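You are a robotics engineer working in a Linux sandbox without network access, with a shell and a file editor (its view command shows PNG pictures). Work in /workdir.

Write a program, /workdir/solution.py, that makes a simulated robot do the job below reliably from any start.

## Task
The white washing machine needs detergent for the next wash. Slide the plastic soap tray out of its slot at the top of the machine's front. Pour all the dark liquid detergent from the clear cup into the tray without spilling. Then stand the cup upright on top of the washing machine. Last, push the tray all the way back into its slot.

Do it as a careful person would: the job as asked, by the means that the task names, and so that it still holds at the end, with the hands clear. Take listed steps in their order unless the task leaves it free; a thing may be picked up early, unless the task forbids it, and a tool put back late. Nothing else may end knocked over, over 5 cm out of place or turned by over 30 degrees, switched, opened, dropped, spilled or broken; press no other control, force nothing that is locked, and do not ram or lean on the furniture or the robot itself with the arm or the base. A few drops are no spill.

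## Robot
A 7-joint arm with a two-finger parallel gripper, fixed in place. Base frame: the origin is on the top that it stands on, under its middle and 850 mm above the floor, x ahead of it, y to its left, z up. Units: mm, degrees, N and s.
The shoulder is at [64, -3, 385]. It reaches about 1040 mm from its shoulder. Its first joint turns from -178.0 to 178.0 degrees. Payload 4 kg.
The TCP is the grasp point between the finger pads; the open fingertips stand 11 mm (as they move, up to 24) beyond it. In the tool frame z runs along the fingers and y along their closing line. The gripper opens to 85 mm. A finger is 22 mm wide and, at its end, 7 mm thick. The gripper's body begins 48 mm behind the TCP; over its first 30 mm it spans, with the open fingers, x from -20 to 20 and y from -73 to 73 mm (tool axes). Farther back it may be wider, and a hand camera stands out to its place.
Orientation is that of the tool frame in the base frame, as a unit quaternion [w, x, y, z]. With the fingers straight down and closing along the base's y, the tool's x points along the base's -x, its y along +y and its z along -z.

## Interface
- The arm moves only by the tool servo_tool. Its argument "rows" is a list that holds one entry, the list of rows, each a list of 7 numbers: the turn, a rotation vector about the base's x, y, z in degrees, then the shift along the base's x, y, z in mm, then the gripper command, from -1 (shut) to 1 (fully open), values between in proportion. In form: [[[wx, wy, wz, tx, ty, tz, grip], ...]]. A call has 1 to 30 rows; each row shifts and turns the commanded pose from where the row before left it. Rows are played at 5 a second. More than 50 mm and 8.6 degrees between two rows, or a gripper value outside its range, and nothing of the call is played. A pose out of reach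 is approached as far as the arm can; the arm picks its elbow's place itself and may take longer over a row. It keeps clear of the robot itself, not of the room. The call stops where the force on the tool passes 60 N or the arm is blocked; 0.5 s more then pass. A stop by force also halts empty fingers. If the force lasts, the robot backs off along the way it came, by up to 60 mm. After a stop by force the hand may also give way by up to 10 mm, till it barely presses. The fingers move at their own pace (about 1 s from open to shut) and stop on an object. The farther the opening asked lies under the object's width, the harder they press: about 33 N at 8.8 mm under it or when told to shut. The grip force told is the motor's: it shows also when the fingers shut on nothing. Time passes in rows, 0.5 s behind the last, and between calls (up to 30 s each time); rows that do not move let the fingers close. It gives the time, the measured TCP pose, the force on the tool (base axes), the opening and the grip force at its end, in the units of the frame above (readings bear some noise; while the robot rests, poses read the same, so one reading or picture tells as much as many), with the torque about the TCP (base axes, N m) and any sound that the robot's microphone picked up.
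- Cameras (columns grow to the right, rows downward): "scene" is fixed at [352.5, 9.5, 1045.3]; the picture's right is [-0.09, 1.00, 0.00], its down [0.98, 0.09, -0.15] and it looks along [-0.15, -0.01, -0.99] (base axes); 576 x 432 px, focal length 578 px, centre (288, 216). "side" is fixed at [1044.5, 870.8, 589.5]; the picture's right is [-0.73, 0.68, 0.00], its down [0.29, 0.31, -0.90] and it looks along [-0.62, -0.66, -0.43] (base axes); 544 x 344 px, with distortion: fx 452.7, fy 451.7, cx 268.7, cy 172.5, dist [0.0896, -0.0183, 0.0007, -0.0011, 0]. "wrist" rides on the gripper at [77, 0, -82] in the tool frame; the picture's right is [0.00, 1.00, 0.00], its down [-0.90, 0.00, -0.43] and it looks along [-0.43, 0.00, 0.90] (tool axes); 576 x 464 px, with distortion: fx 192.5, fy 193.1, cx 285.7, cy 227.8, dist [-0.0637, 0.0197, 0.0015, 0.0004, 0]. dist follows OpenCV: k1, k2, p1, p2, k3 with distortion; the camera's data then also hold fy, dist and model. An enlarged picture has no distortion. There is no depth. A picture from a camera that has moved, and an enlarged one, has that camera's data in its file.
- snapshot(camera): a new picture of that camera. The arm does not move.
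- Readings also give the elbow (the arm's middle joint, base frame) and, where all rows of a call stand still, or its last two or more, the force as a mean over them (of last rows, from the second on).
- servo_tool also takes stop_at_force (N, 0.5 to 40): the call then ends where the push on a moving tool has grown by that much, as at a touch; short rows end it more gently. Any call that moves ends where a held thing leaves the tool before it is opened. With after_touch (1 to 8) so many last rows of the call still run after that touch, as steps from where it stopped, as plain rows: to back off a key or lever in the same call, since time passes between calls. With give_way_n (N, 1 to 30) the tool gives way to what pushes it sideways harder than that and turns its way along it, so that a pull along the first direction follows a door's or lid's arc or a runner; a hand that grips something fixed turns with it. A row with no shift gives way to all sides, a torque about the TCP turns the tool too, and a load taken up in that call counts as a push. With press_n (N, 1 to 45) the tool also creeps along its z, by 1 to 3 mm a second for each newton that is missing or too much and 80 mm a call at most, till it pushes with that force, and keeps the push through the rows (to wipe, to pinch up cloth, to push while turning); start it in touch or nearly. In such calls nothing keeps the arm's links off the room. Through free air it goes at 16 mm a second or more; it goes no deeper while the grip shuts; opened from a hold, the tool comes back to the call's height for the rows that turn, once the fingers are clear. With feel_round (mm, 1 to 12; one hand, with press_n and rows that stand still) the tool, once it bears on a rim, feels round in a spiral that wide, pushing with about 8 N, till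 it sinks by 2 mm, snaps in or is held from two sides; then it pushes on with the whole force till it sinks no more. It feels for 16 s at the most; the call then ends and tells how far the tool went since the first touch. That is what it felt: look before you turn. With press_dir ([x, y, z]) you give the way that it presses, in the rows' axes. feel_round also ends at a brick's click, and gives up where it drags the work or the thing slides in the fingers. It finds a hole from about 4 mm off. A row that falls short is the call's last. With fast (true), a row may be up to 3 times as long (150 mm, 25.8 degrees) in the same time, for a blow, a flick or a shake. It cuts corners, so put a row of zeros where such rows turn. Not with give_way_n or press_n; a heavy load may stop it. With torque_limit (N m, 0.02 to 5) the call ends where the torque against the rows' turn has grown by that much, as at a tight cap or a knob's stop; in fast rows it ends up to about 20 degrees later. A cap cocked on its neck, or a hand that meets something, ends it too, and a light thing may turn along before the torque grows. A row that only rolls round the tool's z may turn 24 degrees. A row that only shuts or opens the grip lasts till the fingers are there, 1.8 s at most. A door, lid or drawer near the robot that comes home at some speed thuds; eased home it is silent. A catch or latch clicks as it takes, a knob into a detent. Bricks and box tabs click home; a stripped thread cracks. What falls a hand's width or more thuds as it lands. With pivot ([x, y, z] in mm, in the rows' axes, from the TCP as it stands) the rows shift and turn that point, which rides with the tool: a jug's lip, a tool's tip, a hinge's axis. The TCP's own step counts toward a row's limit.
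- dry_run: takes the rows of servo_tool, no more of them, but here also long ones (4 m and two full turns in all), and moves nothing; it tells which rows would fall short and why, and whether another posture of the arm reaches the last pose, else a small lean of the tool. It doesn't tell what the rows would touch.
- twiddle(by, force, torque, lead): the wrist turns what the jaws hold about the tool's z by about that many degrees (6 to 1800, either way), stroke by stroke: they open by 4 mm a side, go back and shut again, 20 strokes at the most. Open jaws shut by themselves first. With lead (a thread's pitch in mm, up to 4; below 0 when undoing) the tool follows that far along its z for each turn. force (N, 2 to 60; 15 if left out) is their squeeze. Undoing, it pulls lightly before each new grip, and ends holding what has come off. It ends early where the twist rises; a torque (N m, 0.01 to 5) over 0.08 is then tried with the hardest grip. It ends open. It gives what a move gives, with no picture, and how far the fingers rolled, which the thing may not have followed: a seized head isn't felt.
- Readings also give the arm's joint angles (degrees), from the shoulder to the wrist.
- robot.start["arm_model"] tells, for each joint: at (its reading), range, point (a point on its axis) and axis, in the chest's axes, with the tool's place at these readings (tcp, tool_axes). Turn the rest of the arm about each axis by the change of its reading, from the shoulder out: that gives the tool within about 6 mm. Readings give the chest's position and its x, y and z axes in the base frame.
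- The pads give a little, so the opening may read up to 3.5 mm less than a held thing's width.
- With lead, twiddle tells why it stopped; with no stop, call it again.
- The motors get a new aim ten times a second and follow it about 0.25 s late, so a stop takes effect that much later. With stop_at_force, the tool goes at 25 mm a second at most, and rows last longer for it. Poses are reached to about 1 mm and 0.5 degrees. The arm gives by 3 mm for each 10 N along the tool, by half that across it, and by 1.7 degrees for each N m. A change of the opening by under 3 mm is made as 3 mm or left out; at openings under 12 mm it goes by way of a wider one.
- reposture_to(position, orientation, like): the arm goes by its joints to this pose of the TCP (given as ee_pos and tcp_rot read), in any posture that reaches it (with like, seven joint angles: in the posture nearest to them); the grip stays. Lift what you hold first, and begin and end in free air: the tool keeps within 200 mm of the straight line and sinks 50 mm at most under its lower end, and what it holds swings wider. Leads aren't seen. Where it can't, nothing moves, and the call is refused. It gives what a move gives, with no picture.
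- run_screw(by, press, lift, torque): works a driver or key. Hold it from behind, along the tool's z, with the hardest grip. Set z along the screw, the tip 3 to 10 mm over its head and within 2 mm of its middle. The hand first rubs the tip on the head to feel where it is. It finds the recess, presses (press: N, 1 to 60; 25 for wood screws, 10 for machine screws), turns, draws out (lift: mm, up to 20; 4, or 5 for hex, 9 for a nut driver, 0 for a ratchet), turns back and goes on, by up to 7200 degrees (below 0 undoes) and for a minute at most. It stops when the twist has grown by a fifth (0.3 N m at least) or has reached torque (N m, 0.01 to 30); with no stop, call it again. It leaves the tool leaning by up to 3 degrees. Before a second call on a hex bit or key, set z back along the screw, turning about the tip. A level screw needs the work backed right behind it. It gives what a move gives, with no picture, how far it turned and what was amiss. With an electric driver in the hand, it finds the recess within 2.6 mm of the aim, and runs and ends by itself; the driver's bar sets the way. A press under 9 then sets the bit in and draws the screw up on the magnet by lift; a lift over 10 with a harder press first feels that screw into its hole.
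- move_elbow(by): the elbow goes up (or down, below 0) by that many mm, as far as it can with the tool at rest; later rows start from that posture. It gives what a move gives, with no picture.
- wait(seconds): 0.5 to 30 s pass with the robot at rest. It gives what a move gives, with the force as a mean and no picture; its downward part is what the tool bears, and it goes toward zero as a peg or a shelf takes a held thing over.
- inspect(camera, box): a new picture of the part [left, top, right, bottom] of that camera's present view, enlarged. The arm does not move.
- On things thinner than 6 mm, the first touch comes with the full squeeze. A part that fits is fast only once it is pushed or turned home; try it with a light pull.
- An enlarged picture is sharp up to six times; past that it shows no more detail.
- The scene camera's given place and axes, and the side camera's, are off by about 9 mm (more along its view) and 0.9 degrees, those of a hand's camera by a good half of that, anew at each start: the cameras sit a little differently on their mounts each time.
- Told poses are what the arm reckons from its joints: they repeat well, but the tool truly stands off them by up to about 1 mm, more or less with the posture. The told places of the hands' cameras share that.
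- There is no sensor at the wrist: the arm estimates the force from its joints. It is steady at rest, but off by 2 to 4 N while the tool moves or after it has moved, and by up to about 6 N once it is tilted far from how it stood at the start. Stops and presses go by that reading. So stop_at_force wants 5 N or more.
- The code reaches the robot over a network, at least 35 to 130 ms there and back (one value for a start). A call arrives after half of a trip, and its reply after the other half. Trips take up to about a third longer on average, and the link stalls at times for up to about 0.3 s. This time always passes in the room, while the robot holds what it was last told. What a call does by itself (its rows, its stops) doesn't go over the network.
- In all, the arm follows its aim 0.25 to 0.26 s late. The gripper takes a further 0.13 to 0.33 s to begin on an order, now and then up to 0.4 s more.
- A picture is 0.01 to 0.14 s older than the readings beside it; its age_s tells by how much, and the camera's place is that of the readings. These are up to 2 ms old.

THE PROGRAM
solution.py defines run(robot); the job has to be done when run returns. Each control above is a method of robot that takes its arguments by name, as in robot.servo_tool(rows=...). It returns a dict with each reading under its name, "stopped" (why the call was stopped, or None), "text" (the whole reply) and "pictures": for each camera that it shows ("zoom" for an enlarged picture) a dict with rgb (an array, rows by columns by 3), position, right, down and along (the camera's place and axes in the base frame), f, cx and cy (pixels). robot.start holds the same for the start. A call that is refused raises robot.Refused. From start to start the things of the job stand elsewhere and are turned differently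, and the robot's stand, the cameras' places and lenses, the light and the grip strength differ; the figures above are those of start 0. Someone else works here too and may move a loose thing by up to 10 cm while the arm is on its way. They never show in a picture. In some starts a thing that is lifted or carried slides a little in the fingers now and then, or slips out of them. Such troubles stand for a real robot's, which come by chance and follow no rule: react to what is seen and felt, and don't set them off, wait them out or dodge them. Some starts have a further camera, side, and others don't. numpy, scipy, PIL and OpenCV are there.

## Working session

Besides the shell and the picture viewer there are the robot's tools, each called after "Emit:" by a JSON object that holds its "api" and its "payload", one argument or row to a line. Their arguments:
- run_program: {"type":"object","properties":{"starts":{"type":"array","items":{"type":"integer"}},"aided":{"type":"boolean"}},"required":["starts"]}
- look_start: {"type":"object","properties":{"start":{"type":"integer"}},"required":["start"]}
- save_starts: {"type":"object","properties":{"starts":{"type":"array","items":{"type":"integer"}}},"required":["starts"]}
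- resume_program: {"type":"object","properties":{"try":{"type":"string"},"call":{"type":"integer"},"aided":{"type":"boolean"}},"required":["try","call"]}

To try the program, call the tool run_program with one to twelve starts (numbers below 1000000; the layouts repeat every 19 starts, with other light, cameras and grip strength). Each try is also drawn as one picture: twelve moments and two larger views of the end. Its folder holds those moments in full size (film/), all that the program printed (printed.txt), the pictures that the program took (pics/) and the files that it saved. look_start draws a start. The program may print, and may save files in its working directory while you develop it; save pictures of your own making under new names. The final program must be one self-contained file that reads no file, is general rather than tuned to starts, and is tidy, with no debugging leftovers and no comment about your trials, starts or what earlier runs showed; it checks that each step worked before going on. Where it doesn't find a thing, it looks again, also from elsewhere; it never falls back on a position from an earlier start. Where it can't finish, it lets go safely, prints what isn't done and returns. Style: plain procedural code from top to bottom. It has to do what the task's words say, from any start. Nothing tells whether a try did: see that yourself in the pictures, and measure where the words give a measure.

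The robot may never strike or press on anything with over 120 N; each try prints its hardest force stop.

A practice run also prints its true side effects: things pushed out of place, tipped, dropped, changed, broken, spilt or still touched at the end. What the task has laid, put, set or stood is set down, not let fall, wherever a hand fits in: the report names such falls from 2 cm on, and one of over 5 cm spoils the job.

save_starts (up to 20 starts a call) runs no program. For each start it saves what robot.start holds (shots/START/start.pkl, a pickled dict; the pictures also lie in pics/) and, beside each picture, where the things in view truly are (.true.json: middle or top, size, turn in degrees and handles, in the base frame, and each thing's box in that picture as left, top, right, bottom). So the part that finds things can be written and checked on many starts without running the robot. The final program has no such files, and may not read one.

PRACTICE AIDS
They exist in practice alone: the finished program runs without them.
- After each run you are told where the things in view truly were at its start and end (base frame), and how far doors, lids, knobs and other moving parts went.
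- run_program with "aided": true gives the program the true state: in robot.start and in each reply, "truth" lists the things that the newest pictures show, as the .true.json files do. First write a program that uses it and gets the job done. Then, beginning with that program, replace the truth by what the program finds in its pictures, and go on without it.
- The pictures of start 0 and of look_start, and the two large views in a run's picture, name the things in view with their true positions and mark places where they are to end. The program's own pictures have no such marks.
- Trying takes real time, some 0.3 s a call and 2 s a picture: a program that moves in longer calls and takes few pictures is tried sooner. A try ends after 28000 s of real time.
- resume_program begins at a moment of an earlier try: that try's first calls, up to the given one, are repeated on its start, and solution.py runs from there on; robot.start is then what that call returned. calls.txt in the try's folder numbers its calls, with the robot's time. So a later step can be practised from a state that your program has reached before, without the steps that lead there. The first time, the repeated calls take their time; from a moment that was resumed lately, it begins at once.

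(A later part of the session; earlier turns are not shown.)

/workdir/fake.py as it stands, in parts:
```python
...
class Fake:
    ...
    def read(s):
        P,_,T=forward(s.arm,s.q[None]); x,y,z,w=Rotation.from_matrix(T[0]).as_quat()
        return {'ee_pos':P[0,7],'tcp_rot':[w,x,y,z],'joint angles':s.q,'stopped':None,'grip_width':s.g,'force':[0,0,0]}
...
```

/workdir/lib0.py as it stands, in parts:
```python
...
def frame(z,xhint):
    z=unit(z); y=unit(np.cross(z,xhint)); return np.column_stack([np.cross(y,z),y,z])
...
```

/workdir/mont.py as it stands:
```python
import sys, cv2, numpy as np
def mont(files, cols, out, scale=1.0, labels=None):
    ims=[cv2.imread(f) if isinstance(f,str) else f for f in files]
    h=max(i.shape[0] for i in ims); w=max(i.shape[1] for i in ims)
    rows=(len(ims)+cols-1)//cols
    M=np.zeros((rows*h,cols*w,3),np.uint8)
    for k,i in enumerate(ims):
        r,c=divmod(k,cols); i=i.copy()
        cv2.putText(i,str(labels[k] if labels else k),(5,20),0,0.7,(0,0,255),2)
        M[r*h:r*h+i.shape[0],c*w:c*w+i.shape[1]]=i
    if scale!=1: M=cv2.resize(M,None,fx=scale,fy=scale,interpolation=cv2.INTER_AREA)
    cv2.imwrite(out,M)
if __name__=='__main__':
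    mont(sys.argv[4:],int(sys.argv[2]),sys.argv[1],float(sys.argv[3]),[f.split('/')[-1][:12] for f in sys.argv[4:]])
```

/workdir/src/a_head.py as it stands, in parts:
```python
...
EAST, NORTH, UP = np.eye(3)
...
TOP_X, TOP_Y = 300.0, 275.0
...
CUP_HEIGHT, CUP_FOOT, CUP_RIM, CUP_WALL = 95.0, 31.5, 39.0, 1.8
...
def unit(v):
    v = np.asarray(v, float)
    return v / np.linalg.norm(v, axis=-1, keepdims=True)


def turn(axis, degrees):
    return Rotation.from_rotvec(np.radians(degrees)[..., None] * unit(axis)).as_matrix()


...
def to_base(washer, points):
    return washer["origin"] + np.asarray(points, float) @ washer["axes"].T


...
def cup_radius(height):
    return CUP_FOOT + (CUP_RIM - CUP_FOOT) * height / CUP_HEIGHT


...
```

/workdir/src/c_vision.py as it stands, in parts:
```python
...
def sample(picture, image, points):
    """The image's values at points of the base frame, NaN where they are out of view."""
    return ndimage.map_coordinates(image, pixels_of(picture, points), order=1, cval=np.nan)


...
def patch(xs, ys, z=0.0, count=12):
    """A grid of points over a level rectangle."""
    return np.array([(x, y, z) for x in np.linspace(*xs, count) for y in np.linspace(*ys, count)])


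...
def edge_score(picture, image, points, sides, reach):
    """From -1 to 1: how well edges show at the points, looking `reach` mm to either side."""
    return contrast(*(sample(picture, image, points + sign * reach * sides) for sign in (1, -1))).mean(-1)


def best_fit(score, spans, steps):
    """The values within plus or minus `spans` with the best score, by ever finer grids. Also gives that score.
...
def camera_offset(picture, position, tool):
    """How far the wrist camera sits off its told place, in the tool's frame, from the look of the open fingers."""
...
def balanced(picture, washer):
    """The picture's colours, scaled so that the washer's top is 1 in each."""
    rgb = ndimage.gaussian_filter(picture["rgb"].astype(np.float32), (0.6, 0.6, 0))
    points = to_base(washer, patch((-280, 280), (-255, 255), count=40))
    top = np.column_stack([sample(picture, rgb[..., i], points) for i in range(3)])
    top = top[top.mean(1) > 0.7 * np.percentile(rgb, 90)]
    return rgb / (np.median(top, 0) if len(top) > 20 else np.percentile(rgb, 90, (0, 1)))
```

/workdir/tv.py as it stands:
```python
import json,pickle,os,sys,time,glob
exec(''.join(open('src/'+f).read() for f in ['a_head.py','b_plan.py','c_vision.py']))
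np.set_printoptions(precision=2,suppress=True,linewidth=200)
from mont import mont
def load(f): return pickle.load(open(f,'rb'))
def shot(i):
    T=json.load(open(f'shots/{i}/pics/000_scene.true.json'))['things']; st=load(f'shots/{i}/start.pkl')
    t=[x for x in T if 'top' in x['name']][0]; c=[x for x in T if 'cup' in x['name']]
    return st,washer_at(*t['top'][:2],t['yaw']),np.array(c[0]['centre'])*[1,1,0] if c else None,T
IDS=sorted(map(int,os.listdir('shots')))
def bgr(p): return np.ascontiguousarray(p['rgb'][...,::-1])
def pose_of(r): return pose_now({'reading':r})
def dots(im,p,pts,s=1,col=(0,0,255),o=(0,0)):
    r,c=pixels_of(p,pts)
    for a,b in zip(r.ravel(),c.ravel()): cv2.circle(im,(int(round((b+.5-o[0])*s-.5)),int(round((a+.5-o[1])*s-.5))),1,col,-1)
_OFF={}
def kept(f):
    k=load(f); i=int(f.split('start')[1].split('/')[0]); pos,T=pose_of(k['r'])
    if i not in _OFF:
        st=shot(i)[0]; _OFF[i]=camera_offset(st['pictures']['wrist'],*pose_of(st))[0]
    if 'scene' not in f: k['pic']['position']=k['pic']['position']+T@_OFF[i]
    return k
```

View /workdir/v/a.png

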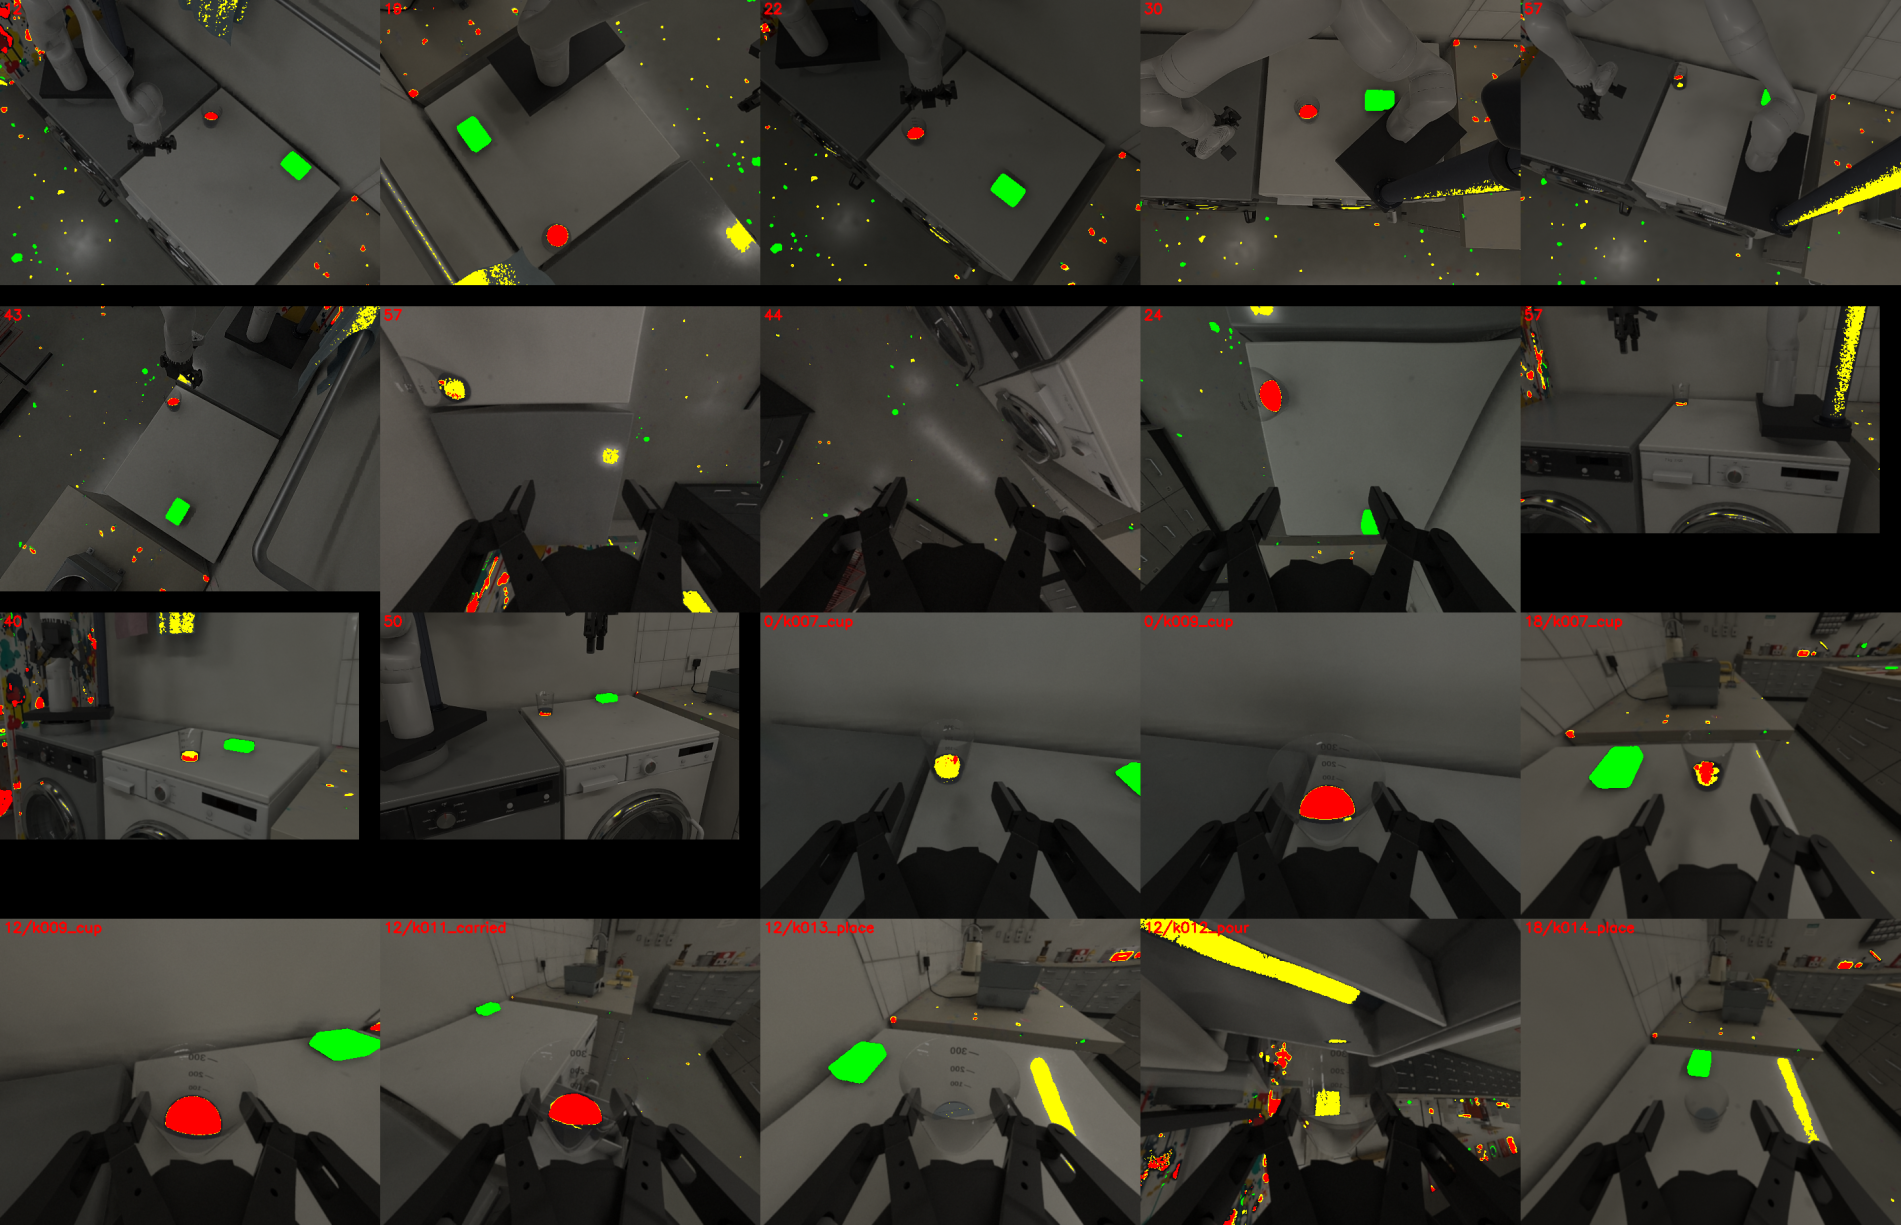

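```bash
cd /workdir && cat >> src/c_vision.py <<'E'


def blobs_on_top(picture, washer, mask, height):
    """The mask's patches as they lie on a level above the washer's top: for each, its points in the washer's frame."""
    cell = 3.0
    grid = np.stack(np.meshgrid(np.arange(-TOP_X - 40, TOP_X + 40, cell), np.arange(-TOP_Y - 40, TOP_Y + 40, cell),
                                [height], indexing="ij"), -1)[:, :, 0]
    found = sample(picture, mask.astype(np.float32), to_base(washer, grid)) > 0.5
    labels, count = ndimage.label(ndimage.binary_opening(found, iterations=2))
    return [grid[labels == i + 1] for i in range(count)]


def liquid_outline(picture, feet, levels):
    """For upright cups filled to `levels`: points round the liquid as the camera sees it, and the ways outward."""
    outward = turn(UP, np.arange(0, 360, 7.5))[:, :, 0]
    eye = picture["position"] - feet
    facing = eye @ outward.T > cup_radius(eye[:, 2:]) - CUP_WALL
    heights = np.where(facing, CUP_WALL, levels[:, None])[..., None]
    return feet[:, None] + outward * (cup_radius(heights) - CUP_WALL) + heights * UP, outward


def cup_in(picture, washer):
    """The foot of the cup whose dark liquid shows best on the top, or None."""
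    red, green, blue = balanced(picture, washer).transpose(2, 0, 1)
    liquid = (blue > 1.08 * np.maximum(red, green) + 0.015) & (green < 0.6)
    image = (1.6 * green - 0.6 * blue).clip(0) + 0.3
    best = (0.0, None)
    for blob in blobs_on_top(picture, washer, liquid, 15):
        if len(blob) < 60:
            continue
        middle = to_base(washer, blob.mean(0) * [1, 1, 0])
        pixel = np.linalg.norm(picture["position"] - middle) / picture["f"]

        def score(changes, spacing):
            points, outward = liquid_outline(picture, middle + changes * [1, 1, 0], 35 + changes[:, 2])
            return edge_score(picture, image, points, outward, 1.3 * pixel + 0.5 * spacing)
        change, quality = best_fit(score, (44, 44, 26), 23)
        foot = middle + change * [1, 1, 0]
        share = np.nanmean(sample(picture, liquid * 1.0, foot + patch((-18, 18), (-18, 18), 25 + change[2])))
        if quality > best[0]:
            best = quality, foot, 35 + change[2], share, len(blob)
    return best
E
cat > t6.py <<'E'
exec(open('tv.py').read())
import warnings; warnings.simplefilter('ignore')
def a(i):
    st,W,c,T=shot(i); out=[]
    P=st['pictures']; pos,Tl=pose_of(st); P['wrist']['position']=P['wrist']['position']+Tl@camera_offset(P['wrist'],pos,Tl)[0]
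    for cam,p in P.items():
        b=cup_in(p,W); out.append(f'{cam[:2]} '+('none' if b[1] is None else 'q%.2f e%3.0f l%2.0f s%.1f n%4d'%(b[0],np.linalg.norm(b[1]-c),*b[2:])).ljust(28))
    return f'{i:2d} '+'|'.join(out)
def b(d):
    out=[]
    for f in sorted(glob.glob(d+'/k*_cup.pkl')):
        k=kept(f); t=[t for t in k['truth'] if 'cup' in t['name']][0]; r=cup_in(k['pic'],k['washer']); T=pose_of(k['r'])[1]; h=unit(T[:,2]*[1,1,0])
        e=r[1]-np.array(t['centre'])*[1,1,0] if r[1] is not None else None
        out.append('none' if e is None else 'q%.2f e(%4.1f %4.1f) l%2.0f s%.1f'%(r[0],e@h,e@T[:,1],r[2],r[3]))
    return d[5:]+' '+' | '.join(out)
from multiprocessing import Pool
with Pool(2) as P:
    if 'a' in sys.argv[1]: print('\n'.join(P.map(a,IDS)))
    if 'b' in sys.argv[1]: print('\n'.join(P.map(b,sorted(glob.glob('runs/00[789]_*')))))
E
export OMP_NUM_THREADS=1; time python3 t6.py ab
```

```text
 0 sc q0.84 e 17 l 1 s1.0 n 297   |wr none                        |si q0.82 e 25 l22 s1.0 n 552   
 1 sc q0.98 e  9 l 2 s1.0 n 333   |wr none                        |si q0.85 e 18 l20 s1.0 n 485   
 2 sc q0.97 e 15 l 1 s1.0 n 313   |wr q0.61 e  5 l22 s0.8 n 298   |si q0.85 e 13 l19 s1.0 n 497   
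 3 sc q0.79 e 28 l20 s0.7 n 214   |wr q0.98 e  1 l17 s1.0 n 360   |si q0.81 e 31 l21 s1.0 n 508   
 4 sc q0.96 e  3 l 1 s1.0 n 316   |wr q0.80 e  5 l20 s0.9 n 264   |si q0.76 e 21 l19 s1.0 n 561   
 5 sc q0.83 e 17 l22 s0.7 n 216   |wr q0.84 e  2 l23 s0.7 n 211   |si q0.84 e 18 l21 s1.0 n 499   
 6 sc q0.94 e 21 l 1 s1.0 n 279   |wr none                        |si q0.78 e 27 l21 s1.0 n 514   
 7 sc q0.97 e 12 l 3 s1.0 n 327   |wr q0.74 e  2 l19 s0.6 n 222   |si q0.70 e 37 l22 s1.0 n 597   
 8 sc q0.79 e 17 l18 s0.8 n 257   |wr q0.89 e  8 l11 s1.0 n 333   |si q0.75 e 36 l19 s1.0 n 495   
 9 sc q0.99 e 22 l16 s1.0 n 352   |wr q0.67 e  5 l22 s1.0 n 447   |si q0.82 e  7 l22 s1.0 n 484   
10 sc q0.99 e 12 l14 s1.0 n 348   |wr q0.67 e  7 l19 s1.0 n 389   |si q0.83 e  3 l22 s1.0 n 488   
11 sc q0.99 e 17 l19 s1.0 n 371   |wr q0.49 e368 l47 s0.6 n 101   |si q0.81 e 14 l22 s1.0 n 512   
12 sc q0.76 e 23 l22 s0.5 n 181   |wr q0.47 e  2 l21 s1.0 n 174   |si q0.74 e  7 l20 s1.0 n 492   
13 sc q0.96 e  8 l 1 s1.0 n 311   |wr q0.83 e  2 l21 s1.0 n 348   |si q0.85 e 16 l22 s1.0 n 511   
14 sc q0.97 e 22 l 1 s1.0 n 320   |wr q0.95 e  5 l18 s1.0 n 418   |si q0.80 e 24 l22 s1.0 n 574   
15 sc q0.99 e 17 l13 s1.0 n 347   |wr q0.64 e  2 l22 s0.8 n 236   |si q0.63 e 12 l22 s1.0 n 498   
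16 sc q0.99 e  9 l18 s1.0 n 356   |wr q0.93 e  6 l20 s1.0 n 425   |si q0.80 e  9 l22 s1.0 n 514   
17 sc q0.98 e 21 l13 s1.0 n 360   |wr none                        |si q0.80 e 12 l21 s1.0 n 511   
18 sc q0.98 e 10 l 2 s1.0 n 323   |wr q0.46 e 17 l17 s0.9 n 355   |si q0.81 e  6 l21 s1.0 n 468   
19 sc q0.98 e 13 l14 s1.0 n 352   |wr none                        |si q0.62 e 38 l22 s1.0 n 580   
20 sc q0.98 e 22 l 1 s1.0 n 300   |wr q0.42 e  6 l 1 s0.6 n  72   |si q0.83 e 11 l21 s1.0 n 529   
21 sc q0.93 e 20 l 1 s1.0 n 297   |wr q0.71 e  8 l17 s1.0 n 414   |si q0.82 e  7 l20 s1.0 n 472   
22 sc q0.78 e 40 l19 s0.7 n 232   |wr q0.89 e 11 l 1 s1.0 n 307   |si q0.79 e 18 l23 s1.0 n 593   
23 sc q0.90 e 33 l 1 s1.0 n 282   |wr q0.88 e  7 l21 s1.0 n 375   |si q0.75 e 15 l21 s1.0 n 546   
24 sc q0.99 e 13 l14 s1.0 n 365   |wr q0.77 e  7 l18 s0.9 n 279   |si q0.83 e 25 l21 s1.0 n 513   
25 sc q0.78 e 10 l22 s0.4 n 164   |wr q0.35 e  7 l14 s1.0 n  81   |si q0.66 e 31 l18 s1.0 n 505   
26 sc q0.97 e 17 l 4 s1.0 n 330   |wr q0.76 e  2 l20 s0.9 n 282   |si q0.83 e 20 l21 s1.0 n 499   
27 sc q0.99 e 26 l16 s1.0 n 352   |wr q0.97 e  6 l15 s1.0 n 353   |si q0.73 e 18 l21 s1.0 n 692   
28 sc q0.80 e  8 l19 s0.9 n 276   |wr none                        |si q0.82 e 12 l20 s1.0 n 468   
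29 sc q0.81 e 23 l19 s0.5 n 188   |wr q0.94 e 18 l22 s1.0 n 521   |si q0.63 e 22 l18 s1.0 n 500   
30 sc q0.78 e  2 l22 s0.9 n 271   |wr q0.84 e  4 l23 s1.0 n 371   |si q0.78 e 25 l21 s1.0 n 497   
31 sc q0.85 e 34 l25 s0.7 n 229   |wr none                        |si q0.79 e  4 l21 s1.0 n 542   
32 sc q0.98 e 27 l 4 s1.0 n 335   |wr q0.79 e  2 l23 s1.0 n 293   |si q0.83 e 11 l22 s1.0 n 513   
33 sc q0.97 e 19 l 1 s1.0 n 330   |wr none                        |si q0.84 e 28 l20 s1.0 n 486   
34 sc q0.78 e 10 l 1 s1.0 n 276   |wr q0.91 e  5 l20 s1.0 n 397   |si q0.59 e  5 l20 s1.0 n 536   
35 sc q0.95 e  6 l 1 s1.0 n 313   |wr q0.86 e  4 l24 s0.5 n 244   |si q0.67 e 39 l 7 s0.8 n 540   
36 sc q0.98 e 20 l 2 s1.0 n 328   |wr q0.87 e  3 l23 s1.0 n 389   |si q0.78 e  2 l21 s1.0 n 509   
37 sc q0.81 e 19 l30 s0.8 n 253   |wr q0.91 e 11 l21 s1.0 n 403   |si q0.88 e  7 l22 s1.0 n 455   
38 sc q0.97 e  8 l 7 s1.0 n 336   |wr none                        |si q0.82 e 15 l23 s1.0 n 516   
39 sc q0.91 e  6 l 1 s1.0 n 295   |wr q0.88 e  3 l23 s1.0 n 360   |si q0.89 e  2 l22 s1.0 n 482   
40 sc q0.91 e 21 l 1 s1.0 n 285   |wr q0.92 e  7 l22 s1.0 n 418   |si q0.70 e  6 l20 s1.0 n 629   
41 sc q0.83 e  3 l20 s0.6 n 208   |wr q0.91 e  8 l24 s1.0 n 406   |si q0.74 e 23 l19 s1.0 n 498   
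42 sc q0.98 e 10 l 1 s1.0 n 324   |wr q0.53 e  0 l 1 s0.9 n 179   |si q0.76 e 21 l22 s1.0 n 640   
43 sc q0.86 e 28 l24 s0.8 n 206   |wr q0.95 e  7 l 6 s1.0 n 329   |si q0.80 e 10 l21 s1.0 n 509   
44 sc q0.98 e 28 l20 s1.0 n 372   |wr none                        |si q0.75 e  7 l21 s1.0 n 654   
45 sc q0.81 e  6 l19 s0.8 n 255   |wr q0.81 e  2 l24 s1.0 n 311   |si q0.82 e 17 l20 s1.0 n 490   
46 sc q0.99 e  9 l14 s1.0 n 356   |wr none                        |si q0.80 e 16 l19 s1.0 n 501   
47 sc q0.99 e 21 l 4 s1.0 n 338   |wr q0.82 e  8 l21 s1.0 n 464   |si q0.88 e  1 l19 s1.0 n 433   
48 sc q0.99 e 26 l16 s1.0 n 348   |wr q0.47 e  7 l 5 s0.8 n 114   |si q0.83 e 18 l22 s1.0 n 488   
49 sc q0.95 e 17 l 1 s1.0 n 314   |wr q0.97 e  2 l13 s1.0 n 358   |si q0.79 e 26 l22 s1.0 n 506   
50 sc q0.94 e  3 l 1 s1.0 n 306   |wr none                        |si q0.71 e 31 l22 s1.0 n 579   
51 sc q0.78 e 25 l25 s0.8 n 252   |wr q0.44 e  9 l 1 s0.8 n  91   |si q0.74 e  7 l20 s1.0 n 572   
52 sc q0.85 e 20 l 1 s1.0 n 286   |wr q0.91 e  4 l23 s1.0 n 414   |si q0.80 e 17 l23 s1.0 n 592   
53 sc q0.98 e  8 l 5 s1.0 n 339   |wr q0.64 e  5 l 1 s0.8 n 317   |si q0.80 e 21 l22 s1.0 n 547   
54 sc q0.99 e 19 l 6 s1.0 n 334   |wr q0.88 e  6 l23 s1.0 n 403   |si q0.80 e  6 l22 s1.0 n 508   
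55 sc q0.93 e 19 l 1 s1.0 n 290   |wr q0.91 e  3 l20 s1.0 n 415   |si q0.80 e  6 l21 s1.0 n 494   
56 sc q0.84 e 19 l22 s0.8 n 248   |wr none                        |si q0.83 e 11 l21 s1.0 n 484   
57 sc q0.78 e  9 l21 s1.0 n 291   |wr q0.85 e  3 l23 s1.0 n 356   |si q0.60 e 39 l 4 s0.6 n 560   
68 sc q0.98 e 14 l11 s1.0 n 346   |wr q0.87 e  2 l22 s1.0 n 366   |si q0.80 e 38 l23 s1.0 n 554   
007_start7 q0.65 e( 5.3  0.1) l23 s0.7 | q0.69 e( 4.9  0.2) l23 s1.0 | q0.57 e( 3.4  0.4) l24 s0.9 | q0.57 e(16.7  0.9) l 6 s1.0
008_start2 
009_start0 q0.69 e( 1.2 -0.8) l23 s0.7 | q0.66 e( 0.5 -0.6) l23 s1.0 | q0.54 e( 0.1 -0.5) l23 s0.8 | q0.51 e(18.3 -1.5) l 1 s1.0
009_start11 
009_start12 q0.71 e( 1.3 -1.3) l22 s0.8 | q0.71 e( 1.0 -0.6) l22 s1.0 | q0.60 e( 1.1 -1.0) l23 s0.8 | q0.54 e(15.2  2.5) l 5 s1.0
009_start18 q0.73 e(-0.5 -2.2) l20 s0.8 | q0.75 e(-0.6 -0.5) l22 s1.0 | q0.65 e( 6.1 -0.3) l16 s0.9 | q0.75 e( 6.2  0.4) l14 s1.0
009_start5 q0.74 e( 0.9  2.0) l23 s0.6 | q0.79 e( 0.8  1.2) l23 s1.0 | q0.65 e( 1.0  0.8) l23 s0.6 | q0.81 e( 2.1  1.1) l22 s1.0
009_start9 q0.73 e( 0.6  3.0) l24 s0.8 | q0.75 e( 1.4  2.0) l23 s1.0 | q0.63 e( 1.3  1.6) l23 s0.7 | q0.81 e( 2.4  1.6) l22 s1.0
real	1m8.982s
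user	1m47.619s
sys	0m20.363s
```

```bash
cd /workdir && python3 - <<'E'
exec(open('tv.py').read())
import warnings; warnings.simplefilter('ignore')
R=[]
def go(p,W,c,name):
    red,green,blue=balanced(p,W).transpose(2,0,1); image=(1.6*green-0.6*blue).clip(0)+0.3; pixel=np.linalg.norm(p['position']-c)/p['f']
    out=[]
    for off in (0.3,1.5):
      image=(1.6*green-0.6*blue).clip(0)+off
      def score(ch,sp):
        pts,o=liquid_outline(p,c+ch*[1,1,0],np.full(len(ch),22.)); return edge_score(p,image,pts+ch[:,2,None,None]*o,o,1.3*pixel+.5*sp)
      ch,q=best_fit(score,(30,30,5),15); out+=[ch[2],q]
    print(name,np.round(out,2),'px %.1f'%pixel)
for i in (0,1,4,9,16,19,24,44):
    st,W,c,T=shot(i); go(st['pictures']['scene'],W,c,i)
for f in ('009_start5/k001_tray','009_start5/k007_cup','009_start5/k009_cup','009_start9/k007_cup','009_start9/k009_cup'):
    k=kept(f'runs/{f}.pkl'); t=[t for t in k['truth'] if 'cup' in t['name']][0]; go(k['pic'],k['washer'],np.array(t['centre'])*[1,1,0],f)
E
```

```text
0 [-4.82  0.81 -5.31  0.47] px 1.9
1 [-2.32  0.98 -2.01  0.7 ] px 2.2
4 [-2.81  0.93 -3.04  0.59] px 2.4
9 [-0.71  0.99 -0.54  0.75] px 2.0
16 [-0.54  0.99 -0.36  0.75] px 2.0
19 [-0.89  0.98 -0.67  0.69] px 2.0
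24 [-0.94  0.99 -0.63  0.75] px 2.5
44 [-0.4   0.98  0.18  0.71] px 2.8
009_start5/k001_tray [0.62 0.81 0.67 0.54] px 1.4
009_start5/k007_cup [0.45 0.78 0.58 0.43] px 1.3
009_start5/k009_cup [0.09 0.8  0.13 0.53] px 0.9
009_start9/k007_cup [0.4  0.75 0.58 0.4 ] px 1.3
009_start9/k009_cup [0.09 0.81 0.31 0.53] px 0.9
```

```bash
cd /workdir && export OMP_NUM_THREADS=1; for c in 0.35 0.45; do sed -i "s/image = (1.6 \* green - 0.6 \* blue).clip(.*/image = (1.6 * green - 0.6 * blue).clip($c, 0.9) + 0.2/" src/c_vision.py; python3 t6.py b; done; python3 t6.py a | cut -c1-68
```

```text
007_start7 q0.68 e( 5.5 -0.1) l24 s0.7 | q0.74 e( 5.3 -0.1) l23 s1.0 | q0.61 e( 3.4  0.4) l24 s0.9 | q0.64 e( 4.0 -0.1) l23 s0.9
008_start2 
009_start0 q0.70 e( 2.5 -0.8) l23 s0.7 | q0.71 e( 0.5 -0.6) l23 s1.0 | q0.57 e(-0.1 -0.6) l23 s0.8 | q0.60 e( 1.3  0.0) l22 s0.9
009_start11 
009_start12 q0.73 e( 1.3 -1.3) l23 s0.8 | q0.75 e( 0.8 -0.7) l23 s1.0 | q0.63 e( 1.1 -1.0) l23 s0.8 | q0.67 e( 2.1 -0.6) l22 s0.9
009_start18 q0.74 e( 0.2 -2.7) l21 s0.8 | q0.78 e(-0.3 -0.8) l22 s1.0 | q0.68 e( 6.4 -0.3) l16 s0.9 | q0.73 e( 0.4  0.8) l22 s1.0
009_start5 q0.76 e( 1.2  1.9) l24 s0.6 | q0.81 e( 0.8  1.2) l23 s1.0 | q0.67 e( 1.6  0.8) l23 s0.6 | q0.72 e( 1.6  0.9) l23 s1.0
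009_start9 q0.73 e( 1.8  2.5) l23 s0.8 | q0.79 e( 1.7  1.9) l23 s1.0 | q0.65 e( 1.5  1.5) l24 s0.7 | q0.72 e( 1.8  1.6) l24 s1.0
007_start7 q0.66 e( 5.4 -0.3) l25 s0.8 | q0.70 e( 4.8 -0.4) l25 s1.0 | q0.59 e( 3.5 -0.3) l25 s0.9 | q0.54 e( 3.8  0.0) l24 s0.9
008_start2 
009_start0 q0.64 e( 2.3 -1.1) l24 s0.7 | q0.64 e( 0.6 -1.1) l23 s1.0 | q0.50 e(-0.1 -0.8) l24 s0.8 | q0.49 e( 1.2  0.3) l22 s0.9
009_start11 
009_start12 q0.70 e( 1.3 -1.3) l24 s0.8 | q0.69 e( 0.5 -0.8) l24 s1.0 | q0.58 e( 1.1 -1.0) l24 s0.8 | q0.56 e( 2.1 -0.6) l23 s0.9
009_start18 q0.72 e( 0.2 -2.7) l22 s0.8 | q0.73 e(-0.6 -1.0) l23 s1.0 | q0.63 e( 5.9 -0.3) l17 s0.9 | q0.63 e( 0.4  0.8) l23 s1.0
009_start5 q0.72 e( 0.9  2.0) l25 s0.6 | q0.72 e( 0.6  1.1) l24 s1.0 | q0.61 e( 1.1  0.6) l24 s0.6 | q0.60 e( 1.6  0.9) l23 s1.0
009_start9 q0.70 e( 1.7  2.3) l24 s0.8 | q0.75 e( 1.1  1.4) l24 s1.0 | q0.62 e( 1.5  1.5) l24 s0.7 | q0.61 e( 1.8  1.6) l24 s1.0
 0 sc q0.58 e  8 l17 s1.0 n 297   |wr none                        |s
 1 sc q0.80 e  7 l18 s1.0 n 333   |wr none                        |s
 2 sc q0.69 e 14 l10 s1.0 n 313   |wr q0.56 e  4 l23 s0.8 n 298   |s
 3 sc q0.73 e 26 l18 s0.7 n 214   |wr q0.82 e  3 l32 s1.0 n 360   |s
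 4 sc q0.66 e  4 l10 s1.0 n 316   |wr q0.78 e  4 l22 s0.9 n 264   |s
 5 sc q0.79 e 18 l22 s0.8 n 216   |wr q0.79 e  1 l23 s0.7 n 211   |s
 6 sc q0.66 e  8 l26 s0.9 n 279   |wr none                        |s
 7 sc q0.70 e  8 l25 s1.0 n 327   |wr q0.70 e  3 l21 s0.7 n 222   |s
 8 sc q0.69 e 18 l23 s0.9 n 257   |wr q0.66 e  2 l27 s1.0 n 333   |s
 9 sc q0.75 e 20 l29 s1.0 n 352   |wr q0.65 e  4 l23 s1.0 n 447   |s
10 sc q0.76 e 10 l32 s1.0 n 348   |wr q0.62 e  8 l20 s1.0 n 389   |s
11 sc q0.75 e 16 l36 s1.0 n 371   |wr q0.36 e366 l 1 s0.0 n 101   |s
12 sc q0.65 e 23 l25 s0.6 n 181   |wr q0.47 e  1 l27 s1.0 n 174   |s
13 sc q0.65 e  7 l 8 s1.0 n 311   |wr q0.80 e  2 l22 s1.0 n 348   |s
14 sc q0.73 e 19 l13 s1.0 n 320   |wr q0.86 e  4 l21 s1.0 n 418   |s
15 sc q0.73 e 19 l41 s1.0 n 347   |wr q0.60 e  3 l25 s0.7 n 236   |s
16 sc q0.75 e 11 l36 s1.0 n 356   |wr q0.88 e  8 l23 s1.0 n 425   |s
17 sc q0.75 e 18 l34 s1.0 n 360   |wr none                        |s
18 sc q0.73 e  7 l18 s1.0 n 323   |wr q0.51 e 14 l22 s0.9 n 355   |s
19 sc q0.72 e 11 l32 s1.0 n 352   |wr none                        |s
20 sc q0.75 e 22 l 3 s1.0 n 300   |wr q0.40 e  6 l 1 s0.6 n  72   |s
21 sc q0.71 e 19 l 3 s1.0 n 297   |wr q0.64 e  7 l20 s1.0 n 414   |s
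22 sc q0.70 e 40 l22 s0.8 n 232   |wr q0.67 e  1 l22 s1.0 n 307   |s
23 sc q0.71 e 23 l23 s0.9 n 282   |wr q0.83 e  8 l24 s1.0 n 375   |s
24 sc q0.84 e 10 l32 s1.0 n 365   |wr q0.70 e  6 l21 s0.9 n 279   |s
25 sc q0.74 e 10 l25 s0.5 n 164   |wr q0.35 e  6 l12 s0.9 n  81   |s
26 sc q0.73 e 17 l19 s1.0 n 330   |wr q0.75 e  2 l22 s0.9 n 282   |s
27 sc q0.80 e 23 l41 s1.0 n 352   |wr q0.78 e  4 l26 s1.0 n 353   |s
28 sc q0.66 e  7 l22 s0.9 n 276   |wr none                        |s
29 sc q0.78 e 22 l19 s0.6 n 188   |wr q0.88 e 14 l24 s1.0 n 521   |s
30 sc q0.67 e  2 l21 s0.9 n 271   |wr q0.82 e  4 l24 s1.0 n 371   |s
31 sc q0.81 e 34 l26 s0.8 n 229   |wr none                        |s
32 sc q0.78 e 25 l21 s1.0 n 335   |wr q0.78 e  2 l24 s1.0 n 293   |s
33 sc q0.72 e 18 l17 s1.0 n 330   |wr none                        |s
34 sc q0.65 e 19 l18 s0.9 n 276   |wr q0.86 e  7 l23 s1.0 n 397   |s
35 sc q0.67 e 13 l24 s1.0 n 313   |wr q0.70 e  3 l25 s0.6 n 244   |s
36 sc q0.73 e 17 l18 s1.0 n 328   |wr q0.81 e  4 l25 s1.0 n 389   |s
37 sc q0.71 e 19 l25 s0.8 n 253   |wr q0.85 e 10 l24 s1.0 n 403   |s
38 sc q0.72 e  9 l16 s1.0 n 336   |wr none                        |s
39 sc q0.73 e  2 l17 s1.0 n 295   |wr q0.82 e  3 l25 s1.0 n 360   |s
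40 sc q0.71 e 26 l18 s1.0 n 285   |wr q0.86 e  5 l25 s1.0 n 418   |s
41 sc q0.78 e  5 l23 s0.7 n 208   |wr q0.83 e  7 l27 s1.0 n 406   |s
42 sc q0.78 e  8 l21 s1.0 n 324   |wr q0.50 e  1 l 1 s0.8 n 179   |s
43 sc q0.82 e 29 l22 s0.8 n 206   |wr q0.72 e  4 l20 s1.0 n 329   |s
44 sc q0.74 e 26 l48 s1.0 n 372   |wr none                        |s
45 sc q0.73 e  7 l22 s0.8 n 255   |wr q0.80 e  3 l24 s1.0 n 311   |s
46 sc q0.70 e  5 l48 s1.0 n 356   |wr none                        |s
47 sc q0.84 e 18 l19 s1.0 n 338   |wr q0.78 e  6 l24 s1.0 n 464   |s
48 sc q0.72 e 28 l43 s1.0 n 348   |wr q0.43 e  6 l 5 s0.8 n 114   |s
49 sc q0.70 e 17 l 7 s1.0 n 314   |wr q0.84 e  1 l28 s1.0 n 358   |s
50 sc q0.51 e  2 l 4 s1.0 n 306   |wr none                        |s
51 sc q0.72 e 27 l25 s0.8 n 252   |wr q0.43 e  9 l 1 s0.8 n  91   |s
52 sc q0.62 e 20 l 1 s1.0 n 286   |wr q0.87 e  3 l25 s1.0 n 414   |s
53 sc q0.73 e  8 l20 s1.0 n 339   |wr q0.55 e  6 l21 s1.0 n 317   |s
54 sc q0.81 e 17 l21 s1.0 n 334   |wr q0.83 e  4 l25 s1.0 n 403   |s
55 sc q0.69 e 18 l 2 s1.0 n 290   |wr q0.85 e  5 l23 s1.0 n 415   |s
56 sc q0.76 e 19 l22 s0.8 n 248   |wr none                        |s
57 sc q0.69 e  9 l21 s1.0 n 291   |wr q0.77 e  2 l26 s1.0 n 356   |s
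68 sc q0.83 e 13 l34 s1.0 n 346   |wr q0.85 e  3 l24 s1.0 n 366   |s
```

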